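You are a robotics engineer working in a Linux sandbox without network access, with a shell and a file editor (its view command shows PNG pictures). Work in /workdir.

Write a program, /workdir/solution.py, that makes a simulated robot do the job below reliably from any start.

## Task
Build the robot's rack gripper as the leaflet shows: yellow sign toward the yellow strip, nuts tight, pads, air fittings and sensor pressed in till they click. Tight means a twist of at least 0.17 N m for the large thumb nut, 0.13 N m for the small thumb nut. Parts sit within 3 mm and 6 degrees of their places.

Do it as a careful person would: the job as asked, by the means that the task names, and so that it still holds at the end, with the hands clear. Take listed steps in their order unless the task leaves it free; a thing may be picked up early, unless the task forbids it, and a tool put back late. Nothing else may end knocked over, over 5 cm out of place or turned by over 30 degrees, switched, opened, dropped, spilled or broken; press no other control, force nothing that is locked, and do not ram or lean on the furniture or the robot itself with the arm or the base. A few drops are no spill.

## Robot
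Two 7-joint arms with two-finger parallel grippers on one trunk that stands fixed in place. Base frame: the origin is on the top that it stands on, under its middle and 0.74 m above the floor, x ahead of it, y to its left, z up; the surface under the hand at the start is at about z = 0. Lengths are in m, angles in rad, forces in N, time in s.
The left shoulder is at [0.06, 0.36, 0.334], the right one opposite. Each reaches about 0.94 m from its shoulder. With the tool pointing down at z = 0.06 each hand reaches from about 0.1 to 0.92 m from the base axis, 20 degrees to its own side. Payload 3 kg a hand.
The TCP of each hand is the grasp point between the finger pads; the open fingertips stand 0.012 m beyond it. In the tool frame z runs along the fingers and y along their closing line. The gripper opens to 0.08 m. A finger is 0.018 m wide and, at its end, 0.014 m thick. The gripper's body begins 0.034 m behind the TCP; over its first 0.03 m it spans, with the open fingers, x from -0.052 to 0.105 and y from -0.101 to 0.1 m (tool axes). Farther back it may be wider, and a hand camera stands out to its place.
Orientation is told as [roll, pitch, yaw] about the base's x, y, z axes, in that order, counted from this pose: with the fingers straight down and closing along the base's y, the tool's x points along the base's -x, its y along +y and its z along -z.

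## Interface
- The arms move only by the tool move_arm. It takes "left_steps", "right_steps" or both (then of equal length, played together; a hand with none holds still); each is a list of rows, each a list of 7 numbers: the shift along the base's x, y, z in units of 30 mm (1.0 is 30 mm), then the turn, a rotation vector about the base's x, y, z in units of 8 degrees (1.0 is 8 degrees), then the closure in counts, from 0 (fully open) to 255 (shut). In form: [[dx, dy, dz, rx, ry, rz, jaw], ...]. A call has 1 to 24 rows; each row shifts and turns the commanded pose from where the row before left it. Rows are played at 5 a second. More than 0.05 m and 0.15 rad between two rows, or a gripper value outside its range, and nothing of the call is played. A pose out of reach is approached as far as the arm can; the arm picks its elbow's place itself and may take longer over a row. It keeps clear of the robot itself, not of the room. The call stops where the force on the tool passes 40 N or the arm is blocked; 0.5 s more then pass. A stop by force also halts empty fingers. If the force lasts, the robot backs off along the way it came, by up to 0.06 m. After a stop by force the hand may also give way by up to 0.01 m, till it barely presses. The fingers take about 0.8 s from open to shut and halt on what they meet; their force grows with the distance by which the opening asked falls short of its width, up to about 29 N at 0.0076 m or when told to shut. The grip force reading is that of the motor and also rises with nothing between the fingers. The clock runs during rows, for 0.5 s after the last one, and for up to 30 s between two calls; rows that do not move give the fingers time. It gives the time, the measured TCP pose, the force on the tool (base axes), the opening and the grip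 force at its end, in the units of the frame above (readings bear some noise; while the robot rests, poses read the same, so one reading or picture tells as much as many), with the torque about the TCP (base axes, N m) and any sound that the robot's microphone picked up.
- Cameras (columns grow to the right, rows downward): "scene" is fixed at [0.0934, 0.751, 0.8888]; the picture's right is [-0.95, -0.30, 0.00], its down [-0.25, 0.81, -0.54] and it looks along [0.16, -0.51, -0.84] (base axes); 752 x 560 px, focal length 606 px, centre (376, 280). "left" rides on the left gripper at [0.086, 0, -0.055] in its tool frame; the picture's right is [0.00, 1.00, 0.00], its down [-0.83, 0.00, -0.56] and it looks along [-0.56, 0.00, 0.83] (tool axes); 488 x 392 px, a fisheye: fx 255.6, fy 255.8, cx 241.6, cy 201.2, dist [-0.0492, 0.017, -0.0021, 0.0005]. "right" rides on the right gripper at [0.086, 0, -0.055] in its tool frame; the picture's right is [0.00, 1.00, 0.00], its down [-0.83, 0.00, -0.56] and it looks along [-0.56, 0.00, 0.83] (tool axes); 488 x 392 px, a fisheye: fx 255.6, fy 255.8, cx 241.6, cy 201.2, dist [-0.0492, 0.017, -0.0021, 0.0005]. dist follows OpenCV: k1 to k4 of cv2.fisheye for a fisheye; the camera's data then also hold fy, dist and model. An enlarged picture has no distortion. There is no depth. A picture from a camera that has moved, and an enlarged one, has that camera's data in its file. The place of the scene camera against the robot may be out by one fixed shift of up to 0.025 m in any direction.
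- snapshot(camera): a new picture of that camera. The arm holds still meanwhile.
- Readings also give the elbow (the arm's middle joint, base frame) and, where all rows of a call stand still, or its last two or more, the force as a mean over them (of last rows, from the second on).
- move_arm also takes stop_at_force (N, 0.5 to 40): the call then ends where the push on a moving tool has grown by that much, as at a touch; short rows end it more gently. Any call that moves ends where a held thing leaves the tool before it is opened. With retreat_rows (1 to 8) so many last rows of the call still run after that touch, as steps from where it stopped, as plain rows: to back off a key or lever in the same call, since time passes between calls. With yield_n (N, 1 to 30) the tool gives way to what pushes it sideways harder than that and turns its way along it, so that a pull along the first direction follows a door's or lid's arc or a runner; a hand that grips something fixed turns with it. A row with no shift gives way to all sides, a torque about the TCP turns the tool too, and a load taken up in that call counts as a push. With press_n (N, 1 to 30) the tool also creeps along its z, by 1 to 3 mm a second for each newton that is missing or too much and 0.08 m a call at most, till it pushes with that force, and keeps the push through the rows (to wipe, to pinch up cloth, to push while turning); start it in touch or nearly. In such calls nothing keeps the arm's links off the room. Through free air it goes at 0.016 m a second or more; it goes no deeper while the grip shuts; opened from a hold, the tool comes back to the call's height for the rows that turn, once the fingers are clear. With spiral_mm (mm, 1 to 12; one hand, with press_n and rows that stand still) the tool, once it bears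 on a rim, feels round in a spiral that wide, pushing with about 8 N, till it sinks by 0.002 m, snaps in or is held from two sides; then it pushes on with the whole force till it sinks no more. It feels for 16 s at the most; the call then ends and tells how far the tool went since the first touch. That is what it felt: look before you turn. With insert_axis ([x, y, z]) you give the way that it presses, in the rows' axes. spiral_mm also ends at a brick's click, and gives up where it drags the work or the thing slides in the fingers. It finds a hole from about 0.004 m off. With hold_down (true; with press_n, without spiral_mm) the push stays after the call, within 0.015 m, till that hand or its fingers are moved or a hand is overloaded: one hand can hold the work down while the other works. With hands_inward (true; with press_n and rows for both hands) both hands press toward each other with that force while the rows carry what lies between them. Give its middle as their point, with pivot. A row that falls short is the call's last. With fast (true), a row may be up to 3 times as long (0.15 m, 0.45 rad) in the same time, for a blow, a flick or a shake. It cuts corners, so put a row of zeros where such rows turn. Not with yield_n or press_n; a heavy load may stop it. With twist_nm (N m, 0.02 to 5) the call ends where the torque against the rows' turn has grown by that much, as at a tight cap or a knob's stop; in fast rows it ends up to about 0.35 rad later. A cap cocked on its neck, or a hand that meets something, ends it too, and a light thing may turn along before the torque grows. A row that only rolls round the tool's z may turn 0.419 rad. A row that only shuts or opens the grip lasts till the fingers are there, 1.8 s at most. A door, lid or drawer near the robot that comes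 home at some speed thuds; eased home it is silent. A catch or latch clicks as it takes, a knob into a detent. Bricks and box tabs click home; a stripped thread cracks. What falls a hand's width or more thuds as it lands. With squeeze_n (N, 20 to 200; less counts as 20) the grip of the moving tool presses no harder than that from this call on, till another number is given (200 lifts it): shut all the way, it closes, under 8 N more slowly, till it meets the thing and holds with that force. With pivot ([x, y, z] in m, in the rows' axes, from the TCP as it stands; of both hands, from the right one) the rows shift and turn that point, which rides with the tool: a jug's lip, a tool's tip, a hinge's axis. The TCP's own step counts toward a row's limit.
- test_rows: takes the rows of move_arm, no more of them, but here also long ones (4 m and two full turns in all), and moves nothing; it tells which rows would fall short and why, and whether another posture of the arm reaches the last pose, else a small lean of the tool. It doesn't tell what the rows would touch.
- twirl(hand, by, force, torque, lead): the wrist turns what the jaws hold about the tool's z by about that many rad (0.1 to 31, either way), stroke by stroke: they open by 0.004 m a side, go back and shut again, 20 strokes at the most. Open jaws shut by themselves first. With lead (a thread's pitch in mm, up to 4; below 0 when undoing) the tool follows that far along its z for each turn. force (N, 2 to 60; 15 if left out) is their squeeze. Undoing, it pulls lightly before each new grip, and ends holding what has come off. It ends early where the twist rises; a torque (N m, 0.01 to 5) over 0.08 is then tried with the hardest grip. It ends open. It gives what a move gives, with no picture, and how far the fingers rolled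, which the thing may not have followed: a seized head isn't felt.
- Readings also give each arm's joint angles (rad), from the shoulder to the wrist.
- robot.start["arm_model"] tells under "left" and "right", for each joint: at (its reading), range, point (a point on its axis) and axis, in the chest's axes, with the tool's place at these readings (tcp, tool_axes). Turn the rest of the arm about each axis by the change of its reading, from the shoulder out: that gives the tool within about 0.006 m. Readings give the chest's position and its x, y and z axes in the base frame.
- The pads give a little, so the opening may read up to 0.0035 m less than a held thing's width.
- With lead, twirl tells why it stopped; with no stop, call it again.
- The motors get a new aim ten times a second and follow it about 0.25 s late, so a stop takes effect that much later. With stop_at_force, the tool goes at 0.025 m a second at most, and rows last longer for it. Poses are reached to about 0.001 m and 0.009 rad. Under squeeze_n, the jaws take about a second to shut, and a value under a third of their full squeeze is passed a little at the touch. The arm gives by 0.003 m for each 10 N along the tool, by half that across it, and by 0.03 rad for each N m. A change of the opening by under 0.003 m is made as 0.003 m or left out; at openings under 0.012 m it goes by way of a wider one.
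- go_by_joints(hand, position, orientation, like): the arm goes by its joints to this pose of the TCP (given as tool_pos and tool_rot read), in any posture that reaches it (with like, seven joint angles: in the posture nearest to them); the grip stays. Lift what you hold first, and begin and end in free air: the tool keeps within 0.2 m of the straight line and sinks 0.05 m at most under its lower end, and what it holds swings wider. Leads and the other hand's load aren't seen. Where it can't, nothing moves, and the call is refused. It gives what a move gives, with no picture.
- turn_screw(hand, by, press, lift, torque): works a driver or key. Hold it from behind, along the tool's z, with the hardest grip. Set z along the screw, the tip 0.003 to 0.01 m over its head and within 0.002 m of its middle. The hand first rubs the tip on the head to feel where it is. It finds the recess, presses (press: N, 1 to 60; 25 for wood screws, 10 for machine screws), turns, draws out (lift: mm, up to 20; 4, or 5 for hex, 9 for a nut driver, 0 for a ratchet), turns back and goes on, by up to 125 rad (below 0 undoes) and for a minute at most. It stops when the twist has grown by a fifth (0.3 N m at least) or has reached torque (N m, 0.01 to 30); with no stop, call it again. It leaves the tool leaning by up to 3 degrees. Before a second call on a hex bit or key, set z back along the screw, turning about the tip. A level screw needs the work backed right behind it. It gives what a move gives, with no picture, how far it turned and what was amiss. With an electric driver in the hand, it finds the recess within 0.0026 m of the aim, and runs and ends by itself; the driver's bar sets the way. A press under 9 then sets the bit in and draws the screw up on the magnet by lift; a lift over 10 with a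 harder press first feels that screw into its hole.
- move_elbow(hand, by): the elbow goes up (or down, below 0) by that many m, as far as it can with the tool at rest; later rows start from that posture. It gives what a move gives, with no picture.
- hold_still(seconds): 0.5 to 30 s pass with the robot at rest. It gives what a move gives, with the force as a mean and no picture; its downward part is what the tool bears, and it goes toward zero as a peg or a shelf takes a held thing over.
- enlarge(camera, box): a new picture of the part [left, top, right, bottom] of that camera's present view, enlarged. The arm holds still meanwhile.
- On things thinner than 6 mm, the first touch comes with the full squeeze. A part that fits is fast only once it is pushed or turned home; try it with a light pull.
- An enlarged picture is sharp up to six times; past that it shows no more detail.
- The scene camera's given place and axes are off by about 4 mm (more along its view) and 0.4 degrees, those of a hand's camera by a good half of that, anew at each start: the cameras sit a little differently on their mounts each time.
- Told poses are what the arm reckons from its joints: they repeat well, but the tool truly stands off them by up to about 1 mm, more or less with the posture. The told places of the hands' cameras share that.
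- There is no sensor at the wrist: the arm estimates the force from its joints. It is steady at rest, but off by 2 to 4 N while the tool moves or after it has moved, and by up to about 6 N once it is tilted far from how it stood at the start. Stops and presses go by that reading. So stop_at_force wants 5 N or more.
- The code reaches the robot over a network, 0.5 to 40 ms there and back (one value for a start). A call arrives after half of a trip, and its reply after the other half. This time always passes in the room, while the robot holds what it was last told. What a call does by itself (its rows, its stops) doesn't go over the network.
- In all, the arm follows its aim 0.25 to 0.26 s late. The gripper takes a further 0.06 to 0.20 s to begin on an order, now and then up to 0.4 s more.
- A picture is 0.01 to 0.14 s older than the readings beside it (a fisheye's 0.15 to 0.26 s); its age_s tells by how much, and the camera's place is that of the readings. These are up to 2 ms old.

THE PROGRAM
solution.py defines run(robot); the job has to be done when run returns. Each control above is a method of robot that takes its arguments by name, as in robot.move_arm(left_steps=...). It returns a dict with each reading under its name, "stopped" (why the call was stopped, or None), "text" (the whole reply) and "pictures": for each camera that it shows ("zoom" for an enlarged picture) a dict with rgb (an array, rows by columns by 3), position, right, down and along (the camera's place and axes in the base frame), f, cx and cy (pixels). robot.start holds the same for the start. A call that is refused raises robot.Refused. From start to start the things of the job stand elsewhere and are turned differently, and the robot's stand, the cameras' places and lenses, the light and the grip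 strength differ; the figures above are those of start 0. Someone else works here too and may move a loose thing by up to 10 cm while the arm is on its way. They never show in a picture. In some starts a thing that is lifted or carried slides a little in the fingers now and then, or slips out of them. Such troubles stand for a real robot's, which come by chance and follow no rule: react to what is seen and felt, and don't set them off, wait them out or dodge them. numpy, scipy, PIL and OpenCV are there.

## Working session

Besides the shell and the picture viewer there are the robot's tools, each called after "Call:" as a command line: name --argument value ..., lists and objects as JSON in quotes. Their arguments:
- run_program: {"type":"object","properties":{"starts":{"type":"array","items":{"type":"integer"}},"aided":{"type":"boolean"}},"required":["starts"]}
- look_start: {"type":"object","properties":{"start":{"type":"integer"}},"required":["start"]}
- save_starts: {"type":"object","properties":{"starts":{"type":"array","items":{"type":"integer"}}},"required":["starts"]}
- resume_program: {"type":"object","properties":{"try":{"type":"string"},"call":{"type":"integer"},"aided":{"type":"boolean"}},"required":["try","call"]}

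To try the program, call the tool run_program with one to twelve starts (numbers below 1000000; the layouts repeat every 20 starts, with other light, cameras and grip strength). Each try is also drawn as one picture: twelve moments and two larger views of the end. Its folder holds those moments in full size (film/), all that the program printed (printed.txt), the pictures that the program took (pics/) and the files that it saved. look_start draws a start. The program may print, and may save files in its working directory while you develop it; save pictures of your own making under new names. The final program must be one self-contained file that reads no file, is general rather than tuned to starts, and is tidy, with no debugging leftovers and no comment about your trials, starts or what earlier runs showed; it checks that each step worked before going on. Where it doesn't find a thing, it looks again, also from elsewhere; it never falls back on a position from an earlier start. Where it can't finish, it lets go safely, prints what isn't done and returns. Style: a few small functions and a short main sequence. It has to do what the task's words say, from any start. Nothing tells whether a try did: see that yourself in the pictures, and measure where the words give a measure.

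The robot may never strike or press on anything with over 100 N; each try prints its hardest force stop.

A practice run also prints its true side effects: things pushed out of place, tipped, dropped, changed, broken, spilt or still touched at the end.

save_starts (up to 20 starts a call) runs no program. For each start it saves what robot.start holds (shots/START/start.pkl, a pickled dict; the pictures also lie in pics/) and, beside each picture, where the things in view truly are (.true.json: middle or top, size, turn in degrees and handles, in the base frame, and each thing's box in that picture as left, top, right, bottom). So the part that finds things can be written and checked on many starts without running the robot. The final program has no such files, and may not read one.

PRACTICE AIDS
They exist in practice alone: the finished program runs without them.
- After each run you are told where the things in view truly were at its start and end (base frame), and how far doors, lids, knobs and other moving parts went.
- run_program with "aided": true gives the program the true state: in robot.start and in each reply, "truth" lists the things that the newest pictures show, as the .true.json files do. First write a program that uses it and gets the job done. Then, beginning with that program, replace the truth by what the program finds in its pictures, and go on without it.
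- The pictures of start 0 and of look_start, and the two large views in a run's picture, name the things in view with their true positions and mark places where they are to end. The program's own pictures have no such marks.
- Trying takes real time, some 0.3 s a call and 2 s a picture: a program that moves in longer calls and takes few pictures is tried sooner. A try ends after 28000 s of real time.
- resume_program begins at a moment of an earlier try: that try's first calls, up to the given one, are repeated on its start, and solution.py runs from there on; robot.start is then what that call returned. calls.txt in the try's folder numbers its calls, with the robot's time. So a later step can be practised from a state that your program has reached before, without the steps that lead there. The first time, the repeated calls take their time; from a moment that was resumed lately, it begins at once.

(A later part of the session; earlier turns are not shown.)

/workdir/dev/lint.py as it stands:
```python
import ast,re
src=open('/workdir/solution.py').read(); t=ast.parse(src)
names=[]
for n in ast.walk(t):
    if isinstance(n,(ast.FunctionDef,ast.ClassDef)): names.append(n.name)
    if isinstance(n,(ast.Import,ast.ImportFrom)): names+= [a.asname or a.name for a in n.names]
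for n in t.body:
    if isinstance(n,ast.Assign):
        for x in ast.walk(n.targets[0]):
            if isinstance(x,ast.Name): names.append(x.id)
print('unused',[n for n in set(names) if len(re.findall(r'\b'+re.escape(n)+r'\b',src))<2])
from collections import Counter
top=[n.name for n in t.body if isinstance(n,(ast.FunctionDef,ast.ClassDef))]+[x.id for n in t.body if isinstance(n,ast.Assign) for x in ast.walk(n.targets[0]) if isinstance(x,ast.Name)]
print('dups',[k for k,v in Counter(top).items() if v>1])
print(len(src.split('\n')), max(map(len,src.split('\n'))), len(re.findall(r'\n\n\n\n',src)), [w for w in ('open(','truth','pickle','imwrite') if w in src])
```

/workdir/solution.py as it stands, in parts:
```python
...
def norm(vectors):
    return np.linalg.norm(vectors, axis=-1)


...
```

View /tmp/end.png

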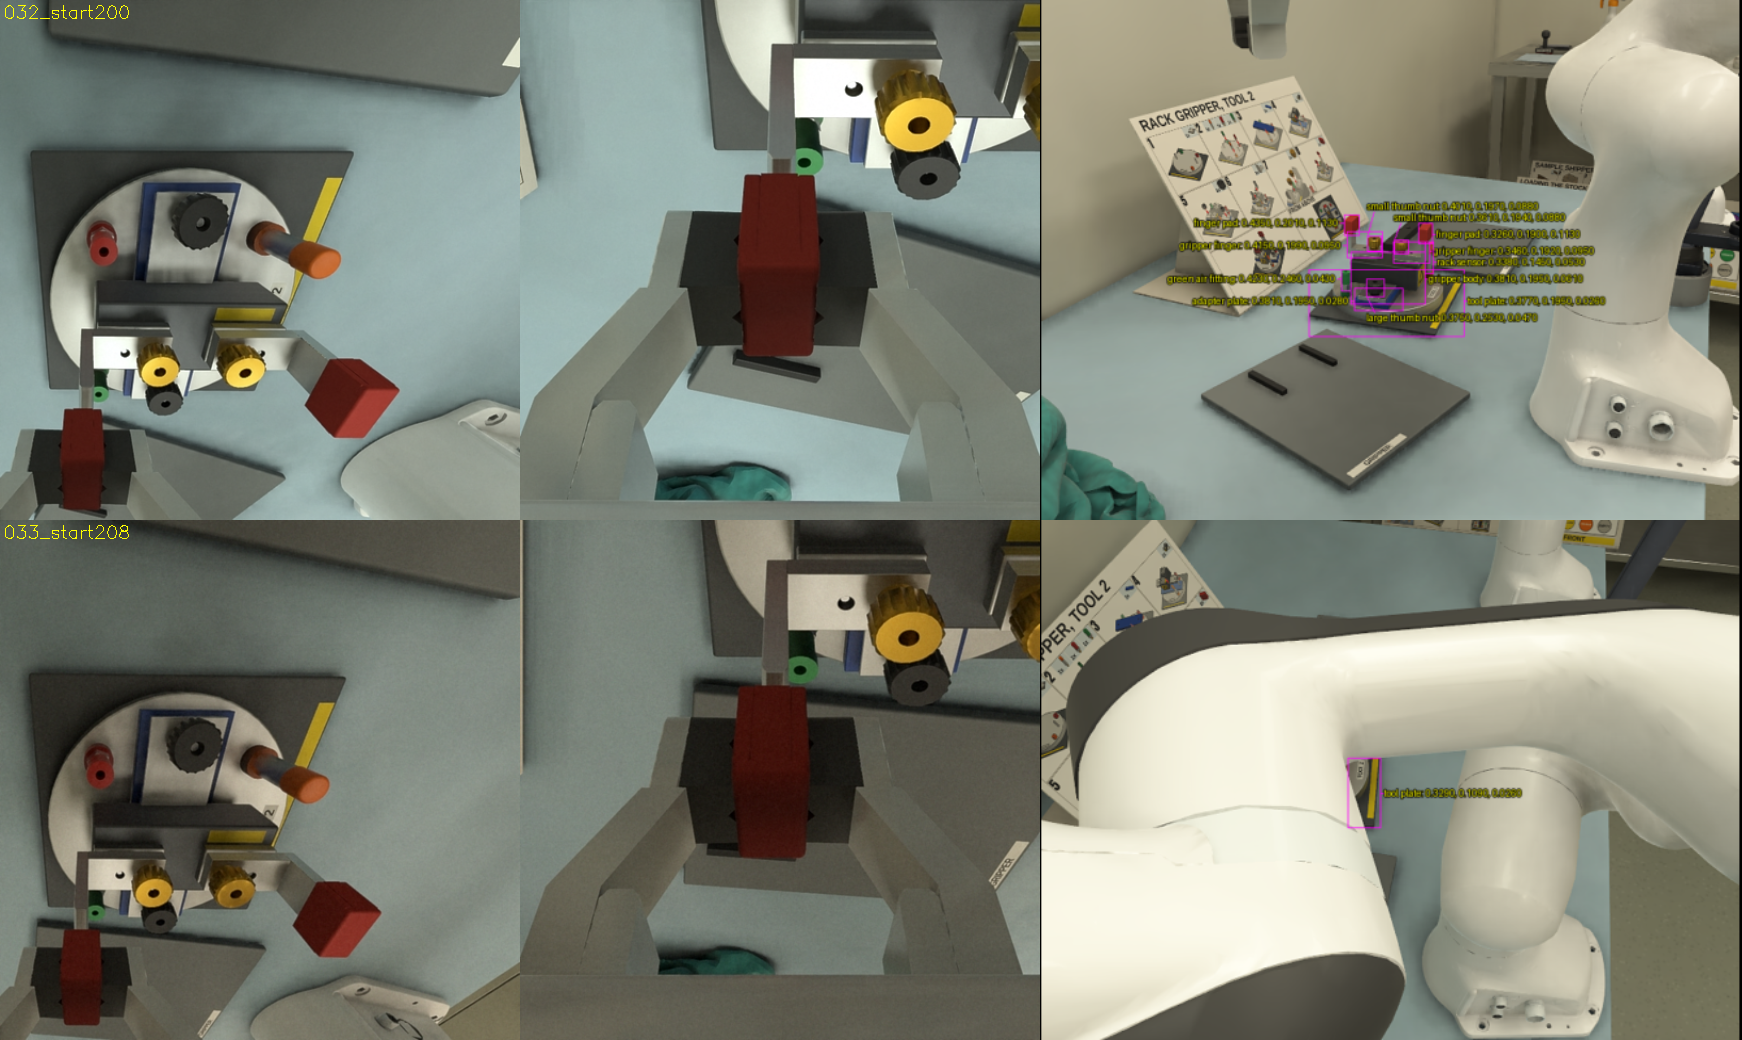

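Call:
run_program --starts '[210,211,212,213,214]'

```text
start 210: the program ran to its end; ended at 2182 s after 1419 calls; force stops 0; side effects: none; picture: runs/034_start210/film.png
truly, at the start (base frame, m): tool plate middle [0.281, 0.195, 0.026], turned 90.0 degrees; adapter plate middle [0.416, 0.44, 0.022], turned -88.0 degrees; gripper body middle [0.283, 0.492, 0.041], turned -18.0 degrees; gripper finger middle [0.355, 0.035, 0.035], turned -90.0 degrees; gripper finger middle [0.355, -0.02, 0.035], turned -90.0 degrees; large thumb nut middle [0.292, 0.066, 0.02], turned -23.0 degrees; small thumb nut middle [0.218, -0.182, 0.009], turned 76.0 degrees; finger pad middle [0.377, -0.132, 0.018], turned -38.0 degrees; large thumb nut middle [0.214, -0.037, 0.009], turned 129.0 degrees; small thumb nut middle [0.316, -0.122, 0.019], turned 38.0 degrees; finger pad middle [0.407, 0.092, 0.01], turned -131.0 degrees; green air fitting middle [0.482, 0.007, 0.007], turned 4.0 degrees; red air fitting middle [0.477, 0.042, 0.011], turned -44.0 degrees; rack sensor middle [0.444, -0.1, 0.043], turned -90.0 degrees; gripper leaflet middle [0.656, 0.261, 0.133], turned -85.0 degrees; gripper body board middle [0.346, 0.439, 0.009], turned -88.0 degrees
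truly, at the end (base frame, m): tool plate middle [0.279, 0.193, 0.026], turned 88.0 degrees; adapter plate middle [0.277, 0.193, 0.028], turned -91.0 degrees; gripper body middle [0.276, 0.193, 0.061], turned 88.0 degrees; gripper finger middle [0.242, 0.194, 0.095], turned 87.0 degrees; gripper finger middle [0.312, 0.191, 0.095], turned -92.0 degrees; large thumb nut middle [0.275, 0.135, 0.047], turned -81.0 degrees; small thumb nut middle [0.256, 0.193, 0.088], turned 20.0 degrees; finger pad middle [0.332, 0.19, 0.113], turned 88.0 degrees; large thumb nut middle [0.278, 0.251, 0.047], turned 4.0 degrees; small thumb nut middle [0.296, 0.192, 0.088], turned 5.0 degrees; finger pad middle [0.222, 0.195, 0.113], turned 87.0 degrees; green air fitting middle [0.228, 0.148, 0.043], turned -88.0 degrees; red air fitting middle [0.231, 0.24, 0.043], turned 49.0 degrees; rack sensor middle [0.325, 0.238, 0.053], turned -39.0 degrees
The rack gripper is built.

start 211: the program ran to its end; ended at 2381 s after 1546 calls; force stops 1, the hardest at 40 N; side effects: none; picture: runs/034_start211/film.png
truly, at the start (base frame, m): tool plate middle [0.415, 0.091, 0.026], turned 81.0 degrees; adapter plate middle [0.41, 0.342, 0.022], turned -103.0 degrees; gripper body middle [0.257, 0.367, 0.041], turned 153.0 degrees; gripper finger middle [0.355, -0.065, 0.035], turned -90.0 degrees; gripper finger middle [0.355, -0.12, 0.035], turned -90.0 degrees; large thumb nut middle [0.297, -0.013, 0.011], turned -39.0 degrees; small thumb nut middle [0.252, -0.168, 0.019], turned -177.0 degrees; finger pad middle [0.418, -0.113, 0.018], turned 85.0 degrees; large thumb nut middle [0.196, 0.011, 0.009], turned -141.0 degrees; small thumb nut middle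 [0.301, -0.279, 0.008], turned -126.0 degrees; finger pad middle [0.389, -0.21, 0.018], turned -18.0 degrees; green air fitting middle [0.485, -0.078, 0.007], turned -17.0 degrees; red air fitting middle [0.421, -0.276, 0.007], turned -27.0 degrees; rack sensor middle [0.444, -0.2, 0.043], turned -90.0 degrees; gripper leaflet middle [0.643, 0.066, 0.133], turned -90.0 degrees; finger parts board middle [0.352, -0.14, 0.012], turned -90.0 degrees
truly, at the end (base frame, m): tool plate middle [0.411, 0.09, 0.026], turned 79.0 degrees; adapter plate middle [0.408, 0.091, 0.028], turned 78.0 degrees; gripper body middle [0.409, 0.09, 0.061], turned 79.0 degrees; gripper finger middle [0.444, 0.083, 0.095], turned -102.0 degrees; gripper finger middle [0.375, 0.097, 0.095], turned 78.0 degrees; large thumb nut middle [0.42, 0.147, 0.047], turned -65.0 degrees; small thumb nut middle [0.428, 0.086, 0.088], turned 1.0 degrees; finger pad middle [0.355, 0.101, 0.113], turned -103.0 degrees; large thumb nut middle [0.397, 0.034, 0.047], turned -136.0 degrees; small thumb nut middle [0.389, 0.094, 0.088], turned 47.0 degrees; finger pad middle [0.463, 0.079, 0.113], turned -102.0 degrees; green air fitting middle [0.353, 0.055, 0.043], turned 86.0 degrees; red air fitting middle [0.371, 0.145, 0.043], turned -140.0 degrees; rack sensor middle [0.463, 0.126, 0.053], turned -41.0 degrees; teal scrub top middle [0.484, 0.679, 0.041], its own corners (two of the hem, then the upper outer ends) [[0.37, 0.686, 0.002], [0.501, 0.704, 0.001], [0.384, 0.578, 0.006], [0.413, 0.749, 0.001]], the middle of its top edge [0.617, 0.652, 0.003], 13% lying open
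Mishap: the red air fitting isn't where it should be.
Mishap: the finger pad lies the other way round.
The rack gripper is built.

start 212: the program ran to its end; ended at 2194 s after 1399 calls; force stops 0; side effects: none; picture: runs/034_start212/film.png
truly, at the start (base frame, m): tool plate middle [0.369, 0.202, 0.026], turned -3.0 degrees; adapter plate middle [0.414, 0.426, 0.022], turned -95.0 degrees; gripper body middle [0.256, 0.465, 0.041], turned 122.0 degrees; gripper finger middle [0.394, 0.038, 0.035], turned -153.0 degrees; gripper finger middle [0.357, -0.068, 0.035], turned -27.0 degrees; large thumb nut middle [0.208, 0.023, 0.009], turned 175.0 degrees; small thumb nut middle [0.223, -0.141, 0.008], turned -158.0 degrees; finger pad middle [0.442, -0.165, 0.012], turned -128.0 degrees; large thumb nut middle [0.221, 0.067, 0.009], turned -127.0 degrees; small thumb nut middle [0.243, -0.094, 0.019], turned 162.0 degrees; finger pad middle [0.354, -0.143, 0.018], turned 0.0 degrees; green air fitting middle [0.344, -0.017, 0.018], turned -70.0 degrees; red air fitting middle [0.414, -0.036, 0.018], turned 60.0 degrees; rack sensor middle [0.444, -0.1, 0.043], turned -90.0 degrees; gripper leaflet middle [0.641, 0.103, 0.133], turned -89.0 degrees; finger parts board middle [0.352, -0.04, 0.012], turned -90.0 degrees
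truly, at the end (base frame, m): tool plate middle [0.369, 0.201, 0.026], turned -3.0 degrees; adapter plate middle [0.37, 0.204, 0.028], turned 177.0 degrees; gripper body middle [0.37, 0.205, 0.061], turned -3.0 degrees; gripper finger middle [0.368, 0.169, 0.095], turned 178.0 degrees; gripper finger middle [0.371, 0.239, 0.095], turned -3.0 degrees; large thumb nut middle [0.311, 0.207, 0.047], turned 111.0 degrees; small thumb nut middle [0.37, 0.224, 0.088], turned 94.0 degrees; finger pad middle [0.372, 0.259, 0.113], turned 177.0 degrees; large thumb nut middle [0.427, 0.201, 0.047], turned 40.0 degrees; small thumb nut middle [0.369, 0.185, 0.088], turned -99.0 degrees; finger pad middle [0.368, 0.149, 0.113], turned -2.0 degrees; green air fitting middle [0.326, 0.253, 0.043], turned -101.0 degrees; red air fitting middle [0.418, 0.249, 0.043], turned -93.0 degrees; rack sensor middle [0.413, 0.155, 0.053], turned -30.0 degrees
The rack gripper is built.

start 213: the program ran to its end; ended at 2261 s after 1395 calls; force stops 0; side effects: none; picture: runs/034_start213/film.png
truly, at the start (base frame, m): tool plate middle [0.359, 0.209, 0.026], turned -85.0 degrees; adapter plate middle [0.448, 0.464, 0.022], turned -86.0 degrees; gripper body middle [0.299, 0.469, 0.041], turned -71.0 degrees; gripper finger middle [0.407, -0.137, 0.035], turned -90.0 degrees; gripper finger middle [0.411, -0.006, 0.035], turned 152.0 degrees; large thumb nut middle [0.261, 0.05, 0.02], turned -172.0 degrees; small thumb nut middle [0.251, -0.108, 0.019], turned 87.0 degrees; finger pad middle [0.329, -0.126, 0.018], turned 14.0 degrees; large thumb nut middle [0.244, 0.005, 0.02], turned -30.0 degrees; finger pad middle [0.414, 0.059, 0.018], turned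 -41.0 degrees; green air fitting middle [0.476, -0.153, 0.007], turned -60.0 degrees; red air fitting middle [0.326, -0.189, 0.007], turned -74.0 degrees; rack sensor middle [0.444, -0.1, 0.043], turned -90.0 degrees; gripper leaflet middle [0.634, 0.269, 0.133], turned -85.0 degrees; gripper body board middle [0.378, 0.46, 0.009], turned -86.0 degrees; finger parts board middle [0.352, -0.04, 0.012], turned -90.0 degrees
truly, at the end (base frame, m): tool plate middle [0.357, 0.208, 0.026], turned -86.0 degrees; adapter plate middle [0.361, 0.209, 0.028], turned 94.0 degrees; gripper body middle [0.361, 0.208, 0.061], turned -86.0 degrees; gripper finger middle [0.396, 0.211, 0.095], turned -86.0 degrees; gripper finger middle [0.326, 0.206, 0.095], turned 94.0 degrees; large thumb nut middle [0.364, 0.15, 0.047], turned -8.0 degrees; small thumb nut middle [0.381, 0.21, 0.088], turned 22.0 degrees; finger pad middle [0.306, 0.205, 0.113], turned 94.0 degrees; large thumb nut middle [0.357, 0.266, 0.047], turned 151.0 degrees; small thumb nut middle [0.341, 0.207, 0.088], turned -73.0 degrees; finger pad middle [0.416, 0.212, 0.113], turned -86.0 degrees; green air fitting middle [0.404, 0.257, 0.043], turned -74.0 degrees; red air fitting middle [0.41, 0.165, 0.043], turned 140.0 degrees; rack sensor middle [0.317, 0.159, 0.053], turned 51.0 degrees
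Mishap: the red air fitting isn't where it should be.
Mishap: the adapter plate slipped out of the hand.
The rack gripper is built.

start 214: the program ran to its end; ended at 2066 s after 1372 calls; force stops 0; side effects: none; picture: runs/034_start214/film.png
truly, at the start (base frame, m): tool plate middle [0.319, 0.054, 0.026], turned -5.0 degrees; adapter plate middle [0.366, 0.307, 0.022], turned -83.0 degrees; gripper body middle [0.212, 0.312, 0.041], turned 42.0 degrees; gripper finger middle [0.331, -0.127, 0.035], turned 117.0 degrees; gripper finger middle [0.305, -0.17, 0.035], turned -90.0 degrees; large thumb nut middle [0.14, -0.015, 0.009], turned -13.0 degrees; finger pad middle [0.356, -0.271, 0.018], turned 79.0 degrees; large thumb nut middle [0.277, -0.134, 0.02], turned 81.0 degrees; finger pad middle [0.427, -0.302, 0.011], turned -97.0 degrees; green air fitting middle [0.35, -0.206, 0.018], turned -151.0 degrees; red air fitting middle [0.331, -0.064, 0.007], turned 111.0 degrees; rack sensor middle [0.394, -0.25, 0.043], turned -90.0 degrees; gripper leaflet middle [0.614, -0.07, 0.133], turned -91.0 degrees; gripper body board middle [0.296, 0.298, 0.009], turned -83.0 degrees; finger parts board middle [0.302, -0.19, 0.012], turned -90.0 degrees
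truly, at the end (base frame, m): tool plate middle [0.316, 0.053, 0.026], turned -5.0 degrees; adapter plate middle [0.316, 0.056, 0.028], turned 175.0 degrees; gripper body middle [0.316, 0.057, 0.061], turned -5.0 degrees; gripper finger middle [0.32, 0.091, 0.095], turned -5.0 degrees; gripper finger middle [0.313, 0.022, 0.095], turned 175.0 degrees; large thumb nut middle [0.258, 0.061, 0.047], turned 96.0 degrees; small thumb nut middle [0.314, 0.037, 0.088], turned -86.0 degrees; finger pad middle [0.322, 0.111, 0.113], turned 176.0 degrees; large thumb nut middle [0.374, 0.051, 0.047], turned -92.0 degrees; small thumb nut middle [0.318, 0.077, 0.088], turned -147.0 degrees; finger pad middle [0.311, 0.002, 0.113], turned 175.0 degrees; green air fitting middle [0.275, 0.107, 0.043], turned 57.0 degrees; red air fitting middle [0.366, 0.098, 0.043], turned -165.0 degrees; rack sensor middle [0.357, 0.005, 0.053], turned -10.0 degrees; teal scrub top middle [0.434, 0.629, 0.041], its own corners (two of the hem, then the upper outer ends) [[0.32, 0.635, 0.002], [0.451, 0.654, 0.001], [0.334, 0.528, 0.006], [0.363, 0.698, 0.001]], the middle of its top edge [0.567, 0.602, 0.003], 13% lying open
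The rack gripper is built.
```

```bash
cd /workdir && cmp solution.py dev/final_033.py && cmp solution.py runs/034_start214/solution.py && python dev/lint.py && python - <<'E'
import numpy as np
# plate x,y,yaw | adapter | body | fingers | pads | large nuts | small nuts | green, red, sensor   (mm, deg; as reported at the end)
R={205:"348 203 -82|352 204 -82|351 204 -82|386 209 -83,317 200 98|406 212 -82,297 197 98|343 261,359 146|332 202,371 207|391 256|404 165|311 152",
206:"332 199 -91|335 199 -91|335 200 -91|369 199 -92,299 200 87|389 198 89,279 201 -92|336 257,334 141|355 199,315 200|383 244|381 152|287 154",
207:"382 205 -85|385 204 95|385 205 -85|420 208 -85,350 202 96|440 210 -84,331 200 -85|390 147,380 263|405 207,365 203|427 255|436 164|342 155",
208:"329 109 -83|332 111 -83|332 110 -83|298 106 98,367 115 -82|278 103 97,387 118 -82|325 167|313 107,352 113|373 161|384 70|291 58",
209:"343 197 -93|345 197 -93|346 198 -93|380 195 -94,310 199 87|400 194 86,290 200 -94|350 255,343 139|366 196,326 199|396 240|390 148|296 154",
210:"279 193 88|277 193 -91|276 193 88|242 194 87,312 191 -92|332 190 88,222 195 87|275 135,278 251|256 193,296 192|228 148|231 240|325 238",
211:"411 90 79|408 91 78|409 90 79|444 83 -102,375 97 78|355 101 -103,463 79 -102|420 147,397 34|428 86,389 94|353 55|371 145|463 126",
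212:"369 201 -3|370 204 177|370 205 -3|368 169 178,371 239 -3|372 259 177,368 149 -2|311 207,427 201|370 224,369 185|326 253|418 249|413 155",
213:"357 208 -86|361 209 94|361 208 -86|396 211 -86,326 206 94|306 205 94,416 212 -86|364 150,357 266|381 210,341 207|404 257|410 165|317 159",
214:"316 53 -5|316 56 175|316 57 -5|320 91 -5,313 22 175|322 111 176,311 2 175|258 61,374 51|314 37,318 77|275 107|366 98|357 5"}
P=[[(0,0)],[(0,0)],[(0,35),(0,-35)],[(0,55),(0,-55)],[(58,0),(-58,0)],[(0,20),(0,-20)],[(-46,47)],[(46,47)],[(46,-47)]]
for s,t in R.items():
    g=[[np.array(p.split(),float) for p in x.split(',')] for x in t.split('|')]; pl=g[0][0]; a=np.radians(pl[2]); M=np.array([[np.cos(a),-np.sin(a)],[np.sin(a),np.cos(a)]])
    d=[];r=[]
    for i,(parts,places) in enumerate(zip(g[1:],P)):
        for p in parts:
            d.append(min(np.linalg.norm(M.T@(p[:2]-pl[:2])-(0,3)-q) for q in places))
            if len(p)>2: per=360 if i==1 else 180; r.append(abs((p[2]-pl[2]+per/2)%per-per/2))
    print(s,'worst offset %.1f mm, worst turn %d deg'%(max(d),max(r)))
E
grep -c slipped runs/03[34]_*/printed.txt
```

```text
unused ['run']
dups []
1923 138 0 []
205 worst offset 1.6 mm, worst turn 1 deg
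206 worst offset 1.5 mm, worst turn 2 deg
207 worst offset 1.3 mm, worst turn 1 deg
208 worst offset 2.0 mm, worst turn 1 deg
209 worst offset 1.2 mm, worst turn 1 deg
210 worst offset 1.6 mm, worst turn 1 deg
211 worst offset 1.8 mm, worst turn 2 deg
212 worst offset 1.7 mm, worst turn 1 deg
213 worst offset 1.3 mm, worst turn 0 deg
214 worst offset 1.1 mm, worst turn 1 deg
runs/033_start205/printed.txt:0
runs/033_start206/printed.txt:2
runs/033_start207/printed.txt:1
runs/033_start208/printed.txt:0
runs/033_start209/printed.txt:2
runs/034_start210/printed.txt:0
runs/034_start211/printed.txt:0
runs/034_start212/printed.txt:0
runs/034_start213/printed.txt:1
runs/034_start214/printed.txt:0
```

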